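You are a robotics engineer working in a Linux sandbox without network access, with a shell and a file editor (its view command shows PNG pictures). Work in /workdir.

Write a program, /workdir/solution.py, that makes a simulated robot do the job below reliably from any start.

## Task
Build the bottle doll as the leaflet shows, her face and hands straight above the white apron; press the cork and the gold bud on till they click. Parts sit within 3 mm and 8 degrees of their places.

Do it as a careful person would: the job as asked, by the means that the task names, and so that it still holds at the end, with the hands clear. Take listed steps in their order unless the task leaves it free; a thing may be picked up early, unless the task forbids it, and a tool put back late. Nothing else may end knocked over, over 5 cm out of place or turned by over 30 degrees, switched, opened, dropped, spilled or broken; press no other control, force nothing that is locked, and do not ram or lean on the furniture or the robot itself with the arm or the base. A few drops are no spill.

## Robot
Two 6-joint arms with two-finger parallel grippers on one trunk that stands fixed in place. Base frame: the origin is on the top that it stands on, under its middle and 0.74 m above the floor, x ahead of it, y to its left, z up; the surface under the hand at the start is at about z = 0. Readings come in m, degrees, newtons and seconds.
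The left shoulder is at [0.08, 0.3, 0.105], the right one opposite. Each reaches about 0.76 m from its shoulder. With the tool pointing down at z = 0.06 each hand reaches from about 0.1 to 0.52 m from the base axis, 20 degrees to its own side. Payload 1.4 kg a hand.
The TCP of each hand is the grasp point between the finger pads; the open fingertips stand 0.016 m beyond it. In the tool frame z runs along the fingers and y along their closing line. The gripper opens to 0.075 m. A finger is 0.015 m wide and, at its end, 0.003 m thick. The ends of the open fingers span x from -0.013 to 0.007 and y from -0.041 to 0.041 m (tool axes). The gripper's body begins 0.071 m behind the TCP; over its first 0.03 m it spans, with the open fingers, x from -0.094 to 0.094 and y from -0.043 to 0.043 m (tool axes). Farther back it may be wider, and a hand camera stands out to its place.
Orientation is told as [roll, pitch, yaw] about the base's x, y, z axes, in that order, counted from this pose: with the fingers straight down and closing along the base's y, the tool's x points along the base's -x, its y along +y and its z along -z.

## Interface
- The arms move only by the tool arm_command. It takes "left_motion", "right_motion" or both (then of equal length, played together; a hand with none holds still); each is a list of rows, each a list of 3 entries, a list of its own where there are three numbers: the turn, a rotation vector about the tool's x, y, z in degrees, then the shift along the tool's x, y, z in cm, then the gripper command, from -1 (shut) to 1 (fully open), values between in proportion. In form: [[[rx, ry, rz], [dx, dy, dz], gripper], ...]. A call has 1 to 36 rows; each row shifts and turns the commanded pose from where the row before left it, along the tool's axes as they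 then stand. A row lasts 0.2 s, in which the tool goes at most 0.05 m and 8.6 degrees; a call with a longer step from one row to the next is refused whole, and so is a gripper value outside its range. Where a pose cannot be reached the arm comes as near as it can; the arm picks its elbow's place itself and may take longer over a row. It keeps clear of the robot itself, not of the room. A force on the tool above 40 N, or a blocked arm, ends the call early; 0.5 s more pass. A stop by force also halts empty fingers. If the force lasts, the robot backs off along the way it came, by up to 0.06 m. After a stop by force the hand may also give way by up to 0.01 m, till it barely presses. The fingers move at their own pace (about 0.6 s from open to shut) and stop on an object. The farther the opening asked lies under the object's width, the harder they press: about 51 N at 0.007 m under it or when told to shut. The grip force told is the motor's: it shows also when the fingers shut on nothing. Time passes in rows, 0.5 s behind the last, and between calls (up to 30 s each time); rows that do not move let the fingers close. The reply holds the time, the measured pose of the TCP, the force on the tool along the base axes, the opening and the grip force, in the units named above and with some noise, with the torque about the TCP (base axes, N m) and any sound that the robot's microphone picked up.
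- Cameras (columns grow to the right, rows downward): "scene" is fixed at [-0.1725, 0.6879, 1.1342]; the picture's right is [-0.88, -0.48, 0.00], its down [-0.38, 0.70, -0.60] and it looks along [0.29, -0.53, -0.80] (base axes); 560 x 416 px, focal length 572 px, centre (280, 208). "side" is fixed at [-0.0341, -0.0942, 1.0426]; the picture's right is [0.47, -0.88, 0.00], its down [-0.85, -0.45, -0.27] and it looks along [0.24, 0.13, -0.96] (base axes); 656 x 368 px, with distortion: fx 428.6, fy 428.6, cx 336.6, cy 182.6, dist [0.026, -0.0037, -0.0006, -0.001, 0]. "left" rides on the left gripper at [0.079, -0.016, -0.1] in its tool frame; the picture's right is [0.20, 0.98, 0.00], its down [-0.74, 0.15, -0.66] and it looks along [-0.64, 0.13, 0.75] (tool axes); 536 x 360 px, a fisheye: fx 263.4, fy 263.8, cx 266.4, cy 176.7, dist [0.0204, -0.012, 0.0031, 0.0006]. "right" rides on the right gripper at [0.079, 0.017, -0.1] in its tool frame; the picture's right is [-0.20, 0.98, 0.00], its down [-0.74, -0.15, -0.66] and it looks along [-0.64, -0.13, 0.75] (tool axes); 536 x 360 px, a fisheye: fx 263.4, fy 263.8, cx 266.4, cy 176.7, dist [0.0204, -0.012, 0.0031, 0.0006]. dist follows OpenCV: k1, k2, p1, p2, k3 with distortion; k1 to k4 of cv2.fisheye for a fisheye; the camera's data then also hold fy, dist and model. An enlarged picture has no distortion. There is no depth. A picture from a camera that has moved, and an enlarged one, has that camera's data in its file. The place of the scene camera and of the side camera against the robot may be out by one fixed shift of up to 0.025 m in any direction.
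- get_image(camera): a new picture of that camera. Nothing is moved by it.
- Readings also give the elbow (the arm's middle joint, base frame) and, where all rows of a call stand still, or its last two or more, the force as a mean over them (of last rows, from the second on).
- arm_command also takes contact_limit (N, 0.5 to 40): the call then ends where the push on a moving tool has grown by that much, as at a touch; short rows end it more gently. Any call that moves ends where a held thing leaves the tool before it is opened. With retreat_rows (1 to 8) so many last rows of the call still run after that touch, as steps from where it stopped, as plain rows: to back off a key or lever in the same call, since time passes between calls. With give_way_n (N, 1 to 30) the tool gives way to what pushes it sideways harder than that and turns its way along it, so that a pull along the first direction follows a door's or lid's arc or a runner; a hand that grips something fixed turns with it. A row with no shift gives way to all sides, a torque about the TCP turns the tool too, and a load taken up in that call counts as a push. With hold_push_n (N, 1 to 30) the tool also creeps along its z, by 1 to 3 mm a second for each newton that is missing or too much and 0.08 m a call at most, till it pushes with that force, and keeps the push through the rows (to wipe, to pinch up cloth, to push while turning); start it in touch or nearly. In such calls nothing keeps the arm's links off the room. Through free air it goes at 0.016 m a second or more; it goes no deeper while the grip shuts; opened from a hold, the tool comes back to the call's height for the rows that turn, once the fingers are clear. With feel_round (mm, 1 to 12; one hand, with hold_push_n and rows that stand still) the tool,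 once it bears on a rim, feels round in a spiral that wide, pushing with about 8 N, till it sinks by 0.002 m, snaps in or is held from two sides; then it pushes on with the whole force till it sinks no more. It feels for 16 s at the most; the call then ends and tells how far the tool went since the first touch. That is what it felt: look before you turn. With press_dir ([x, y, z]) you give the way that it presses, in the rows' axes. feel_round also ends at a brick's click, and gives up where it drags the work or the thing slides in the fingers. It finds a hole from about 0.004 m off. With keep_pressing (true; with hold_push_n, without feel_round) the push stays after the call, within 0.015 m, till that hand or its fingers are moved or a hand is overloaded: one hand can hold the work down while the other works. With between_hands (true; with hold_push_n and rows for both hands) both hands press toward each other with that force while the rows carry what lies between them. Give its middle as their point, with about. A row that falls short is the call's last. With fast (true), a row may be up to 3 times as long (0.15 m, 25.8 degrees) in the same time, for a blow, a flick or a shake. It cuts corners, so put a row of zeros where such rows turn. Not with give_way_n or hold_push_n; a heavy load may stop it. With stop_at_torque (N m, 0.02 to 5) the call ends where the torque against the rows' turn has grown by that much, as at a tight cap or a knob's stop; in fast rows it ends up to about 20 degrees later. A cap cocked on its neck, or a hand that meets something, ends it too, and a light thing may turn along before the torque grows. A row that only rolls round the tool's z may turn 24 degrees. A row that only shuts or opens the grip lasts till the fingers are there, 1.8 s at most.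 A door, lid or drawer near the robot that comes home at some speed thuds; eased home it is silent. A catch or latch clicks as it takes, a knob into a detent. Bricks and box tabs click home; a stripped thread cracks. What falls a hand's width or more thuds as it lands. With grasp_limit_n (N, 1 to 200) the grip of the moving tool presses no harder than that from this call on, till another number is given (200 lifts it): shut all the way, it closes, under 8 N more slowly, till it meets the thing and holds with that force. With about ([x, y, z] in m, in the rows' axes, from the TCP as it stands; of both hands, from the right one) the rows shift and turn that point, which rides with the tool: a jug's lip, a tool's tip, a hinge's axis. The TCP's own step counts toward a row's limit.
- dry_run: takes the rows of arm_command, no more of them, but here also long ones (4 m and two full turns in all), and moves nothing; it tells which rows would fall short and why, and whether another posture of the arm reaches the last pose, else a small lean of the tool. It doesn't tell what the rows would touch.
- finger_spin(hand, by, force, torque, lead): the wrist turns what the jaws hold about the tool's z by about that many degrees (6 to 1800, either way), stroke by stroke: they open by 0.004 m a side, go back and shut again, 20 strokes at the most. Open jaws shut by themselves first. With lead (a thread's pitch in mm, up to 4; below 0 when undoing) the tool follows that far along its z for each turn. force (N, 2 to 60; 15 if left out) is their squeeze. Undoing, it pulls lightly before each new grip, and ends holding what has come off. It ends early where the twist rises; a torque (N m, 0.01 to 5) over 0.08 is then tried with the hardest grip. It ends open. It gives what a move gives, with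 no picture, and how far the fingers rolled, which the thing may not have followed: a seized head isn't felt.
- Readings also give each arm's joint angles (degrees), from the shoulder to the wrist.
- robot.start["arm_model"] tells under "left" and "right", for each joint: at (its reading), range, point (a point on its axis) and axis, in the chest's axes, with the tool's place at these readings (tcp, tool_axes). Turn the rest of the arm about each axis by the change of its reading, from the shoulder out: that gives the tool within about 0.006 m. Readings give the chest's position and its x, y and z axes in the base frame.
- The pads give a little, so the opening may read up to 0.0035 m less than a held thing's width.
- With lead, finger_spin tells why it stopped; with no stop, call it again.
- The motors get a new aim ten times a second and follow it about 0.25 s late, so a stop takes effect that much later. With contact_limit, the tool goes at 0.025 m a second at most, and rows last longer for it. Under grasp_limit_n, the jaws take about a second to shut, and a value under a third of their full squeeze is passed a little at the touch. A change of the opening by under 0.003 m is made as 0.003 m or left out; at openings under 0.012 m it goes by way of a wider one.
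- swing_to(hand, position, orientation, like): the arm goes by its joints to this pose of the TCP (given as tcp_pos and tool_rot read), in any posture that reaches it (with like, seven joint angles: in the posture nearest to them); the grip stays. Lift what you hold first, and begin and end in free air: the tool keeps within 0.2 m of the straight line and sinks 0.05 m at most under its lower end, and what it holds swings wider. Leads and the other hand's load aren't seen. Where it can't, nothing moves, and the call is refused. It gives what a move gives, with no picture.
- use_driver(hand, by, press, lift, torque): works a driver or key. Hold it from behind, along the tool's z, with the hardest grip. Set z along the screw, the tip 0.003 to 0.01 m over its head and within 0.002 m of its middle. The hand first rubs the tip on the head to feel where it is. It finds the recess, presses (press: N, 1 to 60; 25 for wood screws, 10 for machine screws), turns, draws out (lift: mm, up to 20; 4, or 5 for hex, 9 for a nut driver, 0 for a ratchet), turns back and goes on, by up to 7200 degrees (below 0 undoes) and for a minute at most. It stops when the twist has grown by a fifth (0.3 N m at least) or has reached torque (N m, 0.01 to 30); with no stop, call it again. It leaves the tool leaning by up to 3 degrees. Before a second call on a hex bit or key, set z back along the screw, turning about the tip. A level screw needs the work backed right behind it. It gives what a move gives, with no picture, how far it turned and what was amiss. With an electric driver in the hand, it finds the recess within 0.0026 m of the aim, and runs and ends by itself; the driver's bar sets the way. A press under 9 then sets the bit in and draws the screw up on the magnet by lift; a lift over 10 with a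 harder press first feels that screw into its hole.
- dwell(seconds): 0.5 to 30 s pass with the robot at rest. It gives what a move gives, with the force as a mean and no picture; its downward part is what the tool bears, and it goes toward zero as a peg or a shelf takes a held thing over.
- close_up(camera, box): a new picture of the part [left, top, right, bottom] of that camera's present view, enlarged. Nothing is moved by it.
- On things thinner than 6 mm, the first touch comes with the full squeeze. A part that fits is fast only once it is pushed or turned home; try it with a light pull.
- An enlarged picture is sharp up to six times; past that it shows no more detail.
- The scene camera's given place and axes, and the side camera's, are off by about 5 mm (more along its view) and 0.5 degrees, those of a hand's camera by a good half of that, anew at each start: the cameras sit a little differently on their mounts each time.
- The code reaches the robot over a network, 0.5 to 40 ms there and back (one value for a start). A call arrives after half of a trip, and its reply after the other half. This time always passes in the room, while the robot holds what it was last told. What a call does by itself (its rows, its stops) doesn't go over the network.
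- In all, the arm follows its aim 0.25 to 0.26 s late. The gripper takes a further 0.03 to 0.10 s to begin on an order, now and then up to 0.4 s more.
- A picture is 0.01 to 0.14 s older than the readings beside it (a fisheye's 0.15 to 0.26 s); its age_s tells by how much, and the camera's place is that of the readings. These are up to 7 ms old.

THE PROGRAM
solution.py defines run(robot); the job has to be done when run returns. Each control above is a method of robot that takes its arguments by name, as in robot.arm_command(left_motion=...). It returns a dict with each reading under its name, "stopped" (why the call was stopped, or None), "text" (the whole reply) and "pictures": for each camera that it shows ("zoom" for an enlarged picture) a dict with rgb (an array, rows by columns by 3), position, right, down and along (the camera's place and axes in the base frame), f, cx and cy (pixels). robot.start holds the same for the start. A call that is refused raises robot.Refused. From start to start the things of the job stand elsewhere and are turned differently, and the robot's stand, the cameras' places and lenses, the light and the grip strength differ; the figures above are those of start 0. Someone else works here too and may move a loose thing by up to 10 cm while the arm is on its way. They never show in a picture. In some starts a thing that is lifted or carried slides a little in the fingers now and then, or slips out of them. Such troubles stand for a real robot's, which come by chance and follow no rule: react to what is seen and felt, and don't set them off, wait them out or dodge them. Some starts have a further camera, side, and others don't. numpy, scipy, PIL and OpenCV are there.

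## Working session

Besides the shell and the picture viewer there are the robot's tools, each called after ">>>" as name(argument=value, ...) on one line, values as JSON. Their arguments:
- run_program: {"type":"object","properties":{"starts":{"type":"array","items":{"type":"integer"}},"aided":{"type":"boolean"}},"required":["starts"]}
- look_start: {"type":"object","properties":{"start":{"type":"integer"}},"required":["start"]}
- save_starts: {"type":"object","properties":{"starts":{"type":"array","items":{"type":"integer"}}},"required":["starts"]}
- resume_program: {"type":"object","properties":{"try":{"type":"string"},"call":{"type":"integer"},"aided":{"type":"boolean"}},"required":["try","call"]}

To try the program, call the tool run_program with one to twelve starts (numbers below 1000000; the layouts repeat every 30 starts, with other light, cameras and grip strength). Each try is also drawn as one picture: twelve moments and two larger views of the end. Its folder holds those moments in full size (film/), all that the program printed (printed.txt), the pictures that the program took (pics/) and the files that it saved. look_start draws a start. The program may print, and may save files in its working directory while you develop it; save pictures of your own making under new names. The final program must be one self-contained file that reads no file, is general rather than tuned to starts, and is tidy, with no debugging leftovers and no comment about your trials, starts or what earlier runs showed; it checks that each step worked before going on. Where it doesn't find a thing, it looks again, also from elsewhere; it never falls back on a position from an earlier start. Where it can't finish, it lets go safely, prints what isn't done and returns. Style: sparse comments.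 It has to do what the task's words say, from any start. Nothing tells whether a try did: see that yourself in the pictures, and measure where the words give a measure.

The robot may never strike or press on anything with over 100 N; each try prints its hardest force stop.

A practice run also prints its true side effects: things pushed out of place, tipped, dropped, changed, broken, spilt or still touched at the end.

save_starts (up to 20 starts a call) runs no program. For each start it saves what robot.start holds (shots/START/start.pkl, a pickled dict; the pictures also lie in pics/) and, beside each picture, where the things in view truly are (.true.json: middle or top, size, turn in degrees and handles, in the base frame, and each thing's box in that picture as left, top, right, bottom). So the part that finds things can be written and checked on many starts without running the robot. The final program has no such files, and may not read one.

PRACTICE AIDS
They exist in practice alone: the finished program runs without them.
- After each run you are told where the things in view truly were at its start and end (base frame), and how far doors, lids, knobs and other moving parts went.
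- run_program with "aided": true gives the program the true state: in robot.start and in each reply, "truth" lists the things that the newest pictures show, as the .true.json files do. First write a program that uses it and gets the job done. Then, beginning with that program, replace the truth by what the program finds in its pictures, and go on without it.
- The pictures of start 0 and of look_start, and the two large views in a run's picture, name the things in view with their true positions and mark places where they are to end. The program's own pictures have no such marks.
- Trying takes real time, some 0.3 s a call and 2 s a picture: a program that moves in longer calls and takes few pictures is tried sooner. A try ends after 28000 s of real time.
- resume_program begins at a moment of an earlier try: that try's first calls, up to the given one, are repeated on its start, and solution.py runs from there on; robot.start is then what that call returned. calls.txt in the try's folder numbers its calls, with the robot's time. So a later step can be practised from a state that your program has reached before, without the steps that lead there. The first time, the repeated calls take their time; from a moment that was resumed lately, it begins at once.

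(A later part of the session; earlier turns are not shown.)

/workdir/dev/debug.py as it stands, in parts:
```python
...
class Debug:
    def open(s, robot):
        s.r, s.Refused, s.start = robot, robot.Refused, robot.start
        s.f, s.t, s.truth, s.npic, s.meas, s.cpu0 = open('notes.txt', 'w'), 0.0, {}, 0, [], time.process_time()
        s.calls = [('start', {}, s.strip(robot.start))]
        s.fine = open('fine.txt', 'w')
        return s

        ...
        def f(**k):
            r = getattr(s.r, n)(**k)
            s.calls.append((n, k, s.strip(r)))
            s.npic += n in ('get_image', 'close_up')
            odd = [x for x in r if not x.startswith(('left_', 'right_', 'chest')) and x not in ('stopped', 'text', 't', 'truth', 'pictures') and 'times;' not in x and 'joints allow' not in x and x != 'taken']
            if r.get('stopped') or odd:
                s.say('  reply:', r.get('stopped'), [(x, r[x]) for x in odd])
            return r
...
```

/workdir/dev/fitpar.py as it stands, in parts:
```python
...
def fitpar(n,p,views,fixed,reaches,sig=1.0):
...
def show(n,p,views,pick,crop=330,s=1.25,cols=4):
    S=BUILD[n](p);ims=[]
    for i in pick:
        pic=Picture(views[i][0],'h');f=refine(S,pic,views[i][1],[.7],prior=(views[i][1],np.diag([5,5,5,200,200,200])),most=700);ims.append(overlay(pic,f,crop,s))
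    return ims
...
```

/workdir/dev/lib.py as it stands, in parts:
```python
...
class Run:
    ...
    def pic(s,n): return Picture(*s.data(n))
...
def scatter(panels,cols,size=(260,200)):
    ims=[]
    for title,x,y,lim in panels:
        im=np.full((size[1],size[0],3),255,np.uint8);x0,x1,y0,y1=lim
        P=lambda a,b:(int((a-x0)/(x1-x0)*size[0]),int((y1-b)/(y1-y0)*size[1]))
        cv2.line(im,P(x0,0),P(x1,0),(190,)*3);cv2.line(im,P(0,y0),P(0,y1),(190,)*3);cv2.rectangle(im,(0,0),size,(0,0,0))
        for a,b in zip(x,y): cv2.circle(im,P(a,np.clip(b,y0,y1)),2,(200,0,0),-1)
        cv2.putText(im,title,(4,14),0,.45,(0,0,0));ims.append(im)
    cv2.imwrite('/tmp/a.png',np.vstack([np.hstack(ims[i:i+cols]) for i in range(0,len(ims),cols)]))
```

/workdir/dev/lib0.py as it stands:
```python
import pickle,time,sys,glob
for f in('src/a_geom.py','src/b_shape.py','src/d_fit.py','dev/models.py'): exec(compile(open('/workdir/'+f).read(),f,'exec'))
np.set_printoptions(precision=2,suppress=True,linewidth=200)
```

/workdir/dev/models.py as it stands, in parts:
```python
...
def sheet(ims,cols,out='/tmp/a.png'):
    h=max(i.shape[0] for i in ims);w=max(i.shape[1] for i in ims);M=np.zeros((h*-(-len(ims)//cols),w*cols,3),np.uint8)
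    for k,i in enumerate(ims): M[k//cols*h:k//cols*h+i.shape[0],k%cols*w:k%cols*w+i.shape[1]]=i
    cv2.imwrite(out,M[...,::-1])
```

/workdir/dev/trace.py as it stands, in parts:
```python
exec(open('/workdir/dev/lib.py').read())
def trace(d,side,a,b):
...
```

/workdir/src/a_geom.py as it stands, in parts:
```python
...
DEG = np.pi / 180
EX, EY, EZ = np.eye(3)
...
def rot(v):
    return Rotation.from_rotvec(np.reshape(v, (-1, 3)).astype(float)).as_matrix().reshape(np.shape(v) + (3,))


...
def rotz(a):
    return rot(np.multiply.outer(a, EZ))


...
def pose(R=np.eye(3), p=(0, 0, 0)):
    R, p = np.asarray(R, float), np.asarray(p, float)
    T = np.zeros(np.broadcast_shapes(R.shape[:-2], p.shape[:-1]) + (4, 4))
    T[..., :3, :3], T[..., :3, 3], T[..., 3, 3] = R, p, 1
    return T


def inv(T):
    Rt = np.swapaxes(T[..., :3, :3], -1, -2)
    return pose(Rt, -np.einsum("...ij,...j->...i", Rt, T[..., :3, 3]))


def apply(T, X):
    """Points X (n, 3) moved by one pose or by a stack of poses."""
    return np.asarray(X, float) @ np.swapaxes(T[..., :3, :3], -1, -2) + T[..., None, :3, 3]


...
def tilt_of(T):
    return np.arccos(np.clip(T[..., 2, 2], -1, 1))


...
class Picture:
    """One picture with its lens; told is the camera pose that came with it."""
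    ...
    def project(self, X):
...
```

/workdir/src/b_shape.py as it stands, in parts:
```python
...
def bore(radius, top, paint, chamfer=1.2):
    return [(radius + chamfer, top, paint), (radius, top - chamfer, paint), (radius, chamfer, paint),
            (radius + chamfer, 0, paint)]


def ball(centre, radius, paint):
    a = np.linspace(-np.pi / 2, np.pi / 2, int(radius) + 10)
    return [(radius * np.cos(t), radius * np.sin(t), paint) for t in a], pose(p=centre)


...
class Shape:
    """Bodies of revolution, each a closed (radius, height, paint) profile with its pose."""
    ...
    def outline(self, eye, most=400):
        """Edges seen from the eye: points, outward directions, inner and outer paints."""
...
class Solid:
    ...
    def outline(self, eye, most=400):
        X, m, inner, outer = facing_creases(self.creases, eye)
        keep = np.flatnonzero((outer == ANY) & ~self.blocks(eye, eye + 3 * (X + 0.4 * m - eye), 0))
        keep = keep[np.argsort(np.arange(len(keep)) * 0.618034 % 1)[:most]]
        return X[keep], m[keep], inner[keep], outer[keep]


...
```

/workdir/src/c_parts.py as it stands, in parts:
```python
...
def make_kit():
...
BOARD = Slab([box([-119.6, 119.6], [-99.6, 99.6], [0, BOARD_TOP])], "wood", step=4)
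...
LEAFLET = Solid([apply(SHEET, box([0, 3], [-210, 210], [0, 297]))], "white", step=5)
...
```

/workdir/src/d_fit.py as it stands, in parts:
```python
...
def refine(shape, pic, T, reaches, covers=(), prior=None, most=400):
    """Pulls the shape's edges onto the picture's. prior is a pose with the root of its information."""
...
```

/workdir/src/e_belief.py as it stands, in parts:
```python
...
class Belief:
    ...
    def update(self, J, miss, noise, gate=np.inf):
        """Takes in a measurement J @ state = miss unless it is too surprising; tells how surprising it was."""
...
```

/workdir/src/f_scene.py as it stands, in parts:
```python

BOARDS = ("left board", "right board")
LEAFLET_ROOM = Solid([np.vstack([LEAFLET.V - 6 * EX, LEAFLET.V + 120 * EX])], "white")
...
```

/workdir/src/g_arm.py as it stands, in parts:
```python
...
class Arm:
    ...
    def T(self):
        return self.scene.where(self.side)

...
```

```bash
cd /workdir && sed -n '/def overlay/,$p' dev/models.py; cat > dev/show.py <<'E'
# show.py run pic[:name] ... : pictures with the fitted outlines
exec(open('/workdir/dev/lib.py').read())
kit=make_kit();SH={n:p.shape for n,p in kit.items()};SH.update({'left board':BOARD,'right board':BOARD,'leaflet':LEAFLET})
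size=int(os.environ.get('S',400));ims=[];r=None
for a in sys.argv[1:]:
    if not a[0].isdigit() or '_' in a: r=Run('runs/'+a);continue
    n=int(a.rstrip('r'));pic=r.pic(n);s=size/pic.size[1];im=cv2.resize(pic.rgb[...,::-1],None,fx=s,fy=s,interpolation=cv2.INTER_AREA)
    y=14
    for m in r.meas:
        if m['pic']==n and m['name'] in SH:
            X=SH[m['name']].outline(inv(m['T'])[:3,3],500)[0]
            if a[-1]!='r':
                for u in (pic.project(apply(m['T'],X))+.5)*s: cv2.circle(im,(int(u[0]),int(u[1])),0,(0,255,0) if m['seen'] else (255,0,255),-1)
            cv2.putText(im,f"{n} {m['side'][0]} {m['name']} {m['score']:.2f} {m['paint']:.2f}",(3,y),0,.45,(0,255,255));y+=15
    ims.append(im[:,max(0,(im.shape[1]-size)//2):][:,:size] if pic.model is None and im.shape[1]<=size+4 else cv2.resize(im,(size,size)))
cols=int(os.environ.get('C',3));ims=[cv2.resize(i,(size,size)) for i in ims];ims+=[ims[0]*0]*(-len(ims)%cols)
cv2.imwrite('/tmp/a.png',np.vstack([np.hstack(ims[i:i+cols]) for i in range(0,len(ims),cols)]))
E
C=4 S=380 python3 dev/show.py 010_start12 13 25 32 18 24 010_start29 19 21 26
```

```text
def overlay(pic,fit,crop=None,s=1.0):
    im=np.ascontiguousarray(pic.rgb.copy())
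    if fit.count:
        X,m,r,w=fit.points;u=pic.project(apply(fit.T,X))
        c=u.mean(0) if crop else pic.size/2;h=(crop or pic.size.max())/2
        if crop=='auto': pass
    else: return cv2.resize(im,(int(s*(crop or 536)),)*2)
    M=np.array([[s,0,s*(h-c[0])],[0,s,s*(h-c[1])]]);im=cv2.warpAffine(im,M,(int(2*h*s),)*2,flags=cv2.INTER_CUBIC)
    for x,ww in zip(u*s+M[:,2],w): cv2.circle(im,(int(x[0]*16),int(x[1]*16)),12,(0,255,0) if ww>0.25 else (255,0,255),-1,cv2.LINE_AA,4)
    return im
def sheet(ims,cols,out='/tmp/a.png'):
    h=max(i.shape[0] for i in ims);w=max(i.shape[1] for i in ims);M=np.zeros((h*-(-len(ims)//cols),w*cols,3),np.uint8)
    for k,i in enumerate(ims): M[k//cols*h:k//cols*h+i.shape[0],k%cols*w:k%cols*w+i.shape[1]]=i
    cv2.imwrite(out,M[...,::-1])
```

View /tmp/a.png

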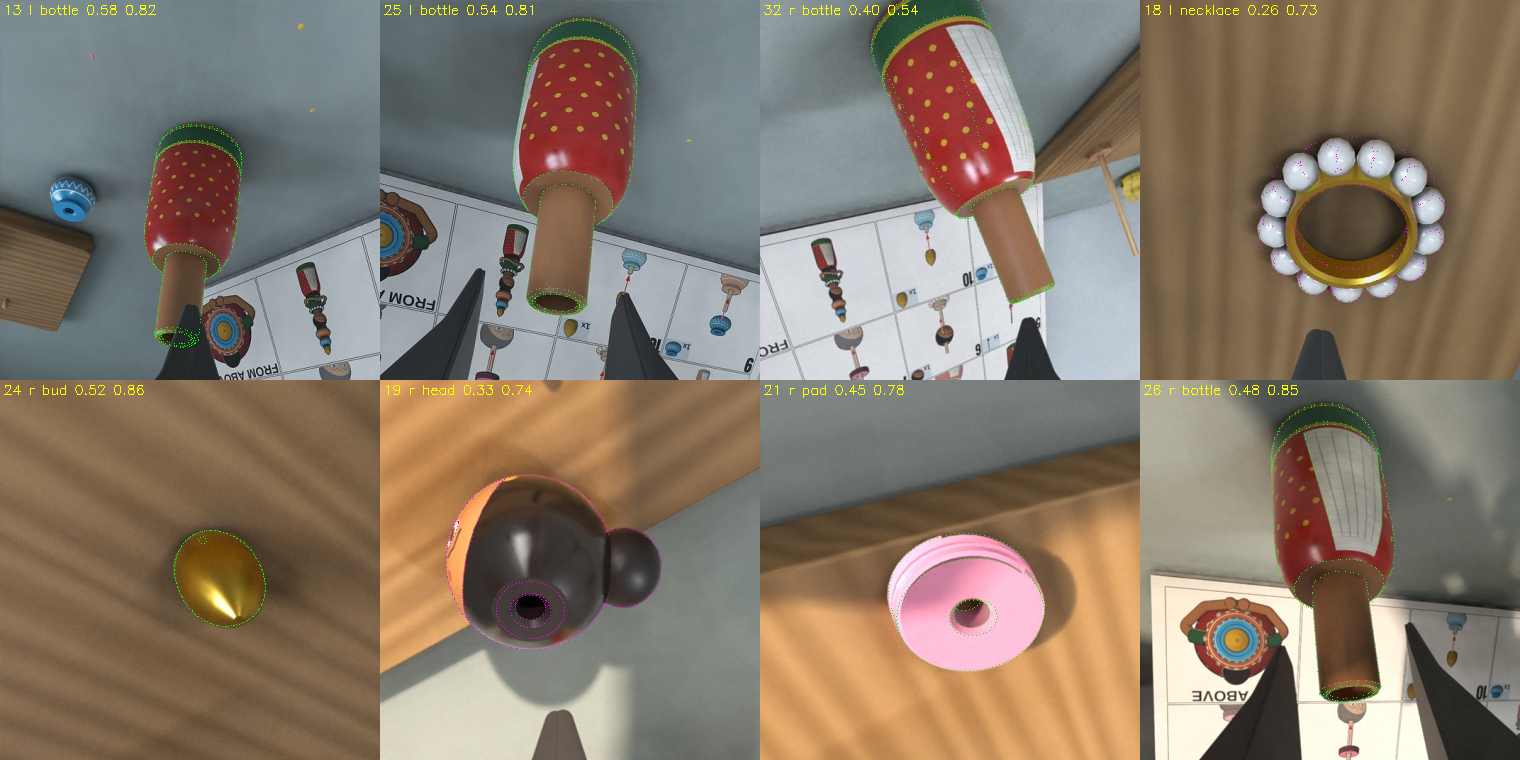

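```bash
cd /workdir && python3 - <<'E'
import json,glob
for t in json.load(open(glob.glob('shots/12/pics/*scene.true.json')[0]))['things']: print(t['name'],t.get('size'))
E
cat dev/fitpar.py | head -60; C=3 S=480 python3 dev/show.py 010_start12 31 36 14 010_start29 16 17 36
```

```text
dress bottle [0.056, 0.056, 0.13]
yarn sash [0.042, 0.042, 0.01]
bodice [0.076, 0.048, 0.029]
pearl necklace [0.044, 0.044, 0.009]
doll head [0.039, 0.051, 0.036]
yarn pad [0.029, 0.028, 0.008]
large water pot [0.042, 0.04, 0.028]
small water pot [0.032, 0.03, 0.022]
long-stemmed cork [0.025, 0.025, 0.122]
gold bud [0.017, 0.016, 0.022]
bodice board [0.2, 0.24, 0.018]
bead board [0.2, 0.24, 0.028]
doll leaflet [0.42, 0.193, 0.265]
yellow t-shirt None
exec(open('/workdir/dev/lib0.py').read())
from scipy.spatial import cKDTree
def light(n,p,S0):
    keep=Shape._bake
    def fake(s,high): s.field=S0.field;s.low=S0.low
    Shape._bake=fake
    try: S=BUILD[n](p)
    finally: Shape._bake=keep
    S.blocks=lambda eye,X,slack=0: np.zeros(len(X),bool)
    return S
def fitpar(n,p,views,fixed,reaches,sig=1.0):
    free=[k for k in p if k not in fixed];pics=[Picture(v[0],'h') for v in views];Ts=[v[1] for v in views];P=len(free);V=len(views)
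    for reach in reaches:
        S=BUILD[n](p);e=0.1;SK=[light(n,{**p,k:p[k]+e},S) for k in free];D=[]
        for pic,T in zip(pics,Ts):
            eye=inv(T)[:3,3];X,m,a,b=S.outline(eye,1200);seen=in_view(pic,apply(T,X),());X,m,a,b=X[seen],m[seen],a[seen],b[seen]
            off,w,px=edge_candidates(pic,apply(T,X),m@T[:3,:3].T,a,b,reach)
            key=lambda X,m,a,b:np.c_[X,m*2,a*9,b*9];Jp=[]
            for Sk in SK:
                o=Sk.outline(eye,10**6);d,i=cKDTree(key(*o)).query(key(X,m,a,b))
                Jp.append(np.clip(np.where(d<0.8,np.sum((o[0][i]-X)*unit(m+o[1][i]),1)/e,0),-2,2))
            D.append((np.c_[m,np.cross(X,m)],np.array(Jp).T,off,w,px))
        d=np.zeros(P+6*V)
        for width in reach*np.array([.7,.5,.4,.3,.25,.2,.15]):
            H=np.diag([1/sig**2*10]*P+([0.05]*3+[300]*3)*V);g=np.zeros(P+6*V);sc=[]
            for v,(Jt,Jp,off,w,px) in enumerate(D):
                idx=np.r_[:P,P+6*v:P+6*v+6];J=np.c_[Jp,Jt];s=np.maximum(width,0.06+0.5*px)
                mt=w*np.exp(-.5*((off-(J@d[idx])[:,None])/s[:,None])**2);bi=mt.argmax(1);r=np.arange(len(J));mt=mt[r,bi];ww=mt/(mt+.15)/s**2*0.3
                H[np.ix_(idx,idx)]+=(J.T*ww)@J;g[idx]+=(J.T*ww)@off[r,bi];sc.append(mt.mean())
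            d=np.linalg.solve(H,g)
        for k,x in zip(free,d): p[k]=round(float(p[k]+np.clip(x,-1,1)),3)
        Ts=[T@twist(d[P+6*v:P+6*v+6]) for v,T in enumerate(Ts)]
    print(n,np.array(sc),{k:round(v,2) for k,v in p.items()},'dist ratio',np.array([norm(T[:3,3])/norm(v[2][:3,3]) for T,v in zip(Ts,views)]))
    return [(v[0],T,v[2],v[3]) for v,T in zip(views,Ts)]
def show(n,p,views,pick,crop=330,s=1.25,cols=4):
    S=BUILD[n](p);ims=[]
    for i in pick:
        pic=Picture(views[i][0],'h');f=refine(S,pic,views[i][1],[.7],prior=(views[i][1],np.diag([5,5,5,200,200,200])),most=700);ims.append(overlay(pic,f,crop,s))
    return ims
def store(n,p,views):
    J=json.load(open('dev/par.json')) if os.path.exists('dev/par.json') else {};J[n]=p;json.dump(J,open('dev/par.json','w'))
    A=pickle.load(open('dev/views.pkl','rb'));A[n]=views;pickle.dump(A,open('dev/views.pkl','wb'))
VIEWS=pickle.load(open('dev/views.pkl','rb'))
def realign(n,p,views,reaches=(3,2,1.5)):
    S=BUILD[n](p);out=[]
    for v in views:
        pic=Picture(v[0],'h');best=None
        for dz in(-3,0,3):
          for k in(0,1):
            T=v[1]
            T=pose(swing(T[:3,3],v[2][:3,3]).T@v[2][:3,:3],unit(T[:3,3])*norm(v[2][:3,3])) if k else T
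            T=T@pose(p=[0,0,dz])
            f=refine(S,pic,T,reaches,prior=(T,np.diag([.3,.3,.3,30,30,30])),most=400)
            if best is None or f.score>best.score: best=f
        out.append((v[0],best.T,v[2],v[3]))
    return out
```

View /tmp/a.png

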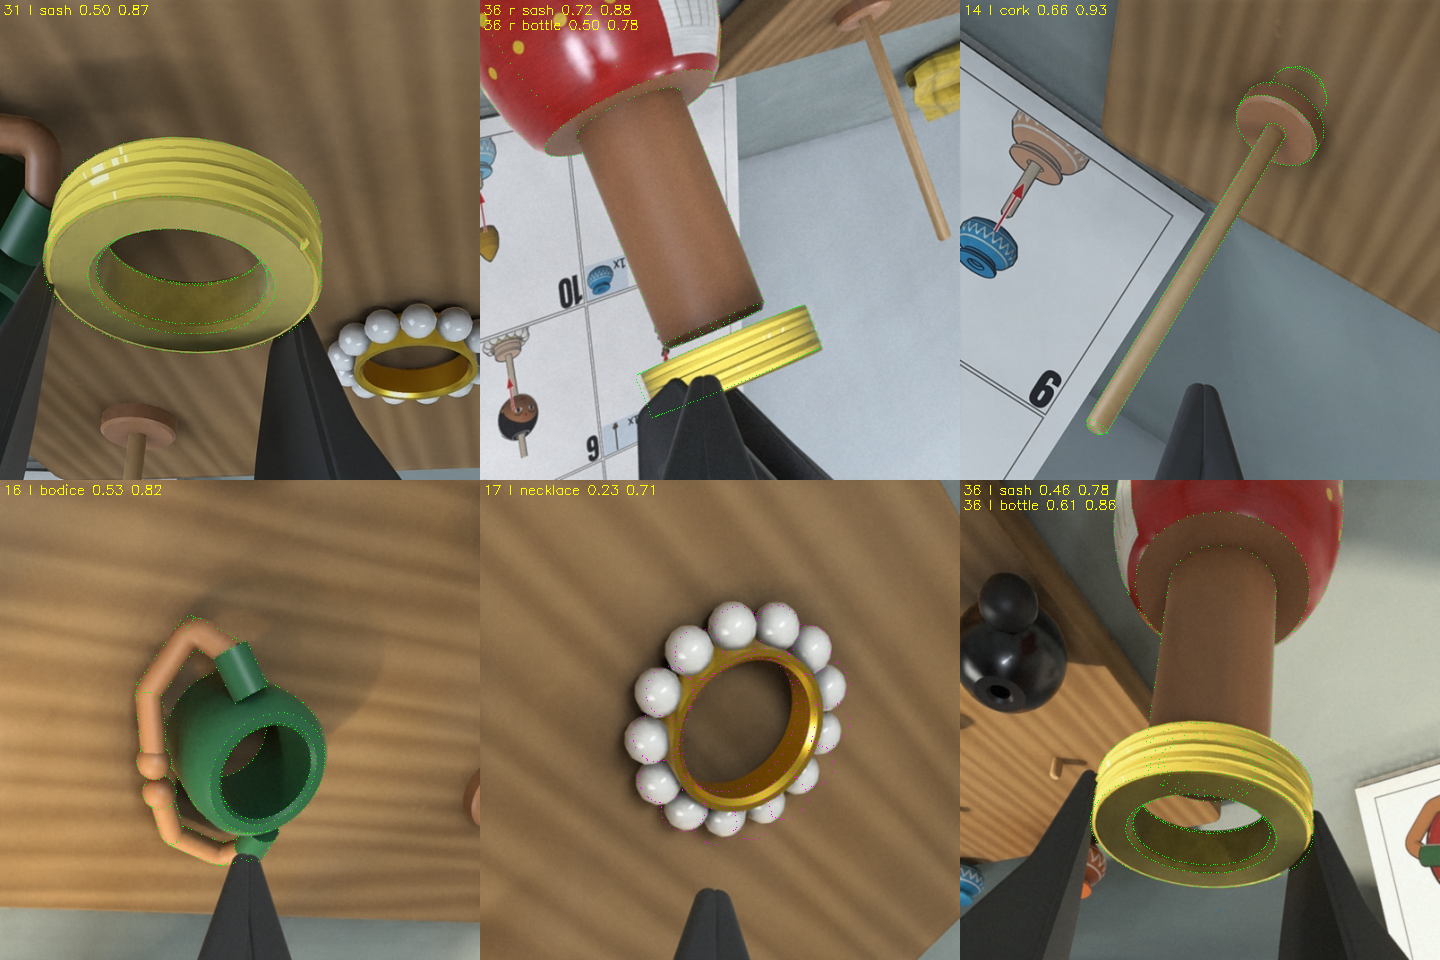

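```bash
cd /workdir && cat > dev/fitpar2.py <<'E'
exec(open('/workdir/dev/lib.py').read())
_s=open('/workdir/dev/fitpar.py').read();exec(_s[_s.index('from scipy.spatial import cK'):_s.index('def store')])
BUILD={}
def views_of(runs,name,f=lambda m:True):
    out=[]
    for d in runs:
        r=Run(d)
        for m in r.meas:
            if m['name']==name and m['score']>.2 and f(m):
                data=r.data(m['pic'])[0];data['rgb']=np.clip(data['rgb']*m['gain'],0,255).astype(np.uint8);out.append((data,m['T'],m['T'],m))
    return out
E
cat > /tmp/t4.py <<'E'
exec(open('/workdir/dev/fitpar2.py').read())
def neck(p):
    pearls=[ball(rotz(a)@[22-p['r'],0,p['z']],p['r'],'white') for a in np.arange(13)*2*np.pi/13]
    return Shape([[(p['ro'],0,'gold'),(p['ro'],p['h'],'gold')]+bore(p['hole'],p['h'],'gold',p['ch'])]+pearls,.9)
BUILD['n']=neck
p=dict(r=4.1,z=4.2,ro=15.3,h=8.5,hole=12.9,ch=1.0)
V=views_of(['runs/010_start12','runs/010_start29'],'necklace');S=neck(p);W=[]
for v in V:
    pic=Picture(v[0],'h');T=v[1]
    if (v[3]['camera']@T)[2,2]<0: T=T@pose(rot(np.pi*EX),[0,0,8.6])
    fs=[refine(S,pic,T@pose(rotz(a*DEG)),[3,2,1.4,1],prior=(T@pose(rotz(a*DEG)),np.diag([.2,.2,.2,10,10,3]))) for a in (0,7,14,21)]
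    print([round(f.score,2) for f in fs]);W.append((v[0],max(fs,key=lambda f:f.score).T,v[2],v[3]))
for _ in range(2): W=fitpar('n',p,W,[],[1.2,1,.8])
for w in W: print((w[3]['camera']@w[1])[:3,3],tilt_of(w[3]['camera']@w[1])/DEG)
sheet(show('n',p,W,range(len(W)),330,1.5),2)
E
python3 /tmp/t4.py
```

```text
[0.68, 0.7, 0.7, 0.7]
[0.68, 0.67, 0.67, 0.67]
n [0.64 0.61] {'r': 4.09, 'z': 4.43, 'ro': 15.12, 'h': 8.89, 'hole': 12.93, 'ch': 0.99} dist ratio [1.04 1.01]
n [0.64 0.62] {'r': 4.09, 'z': 4.43, 'ro': 15.12, 'h': 8.9, 'hole': 12.93, 'ch': 0.99} dist ratio [1.04 1.01]
[374.   345.09  19.65] 0.7093437325737739
[346.76 391.43  18.32] 0.19679173032091093
```

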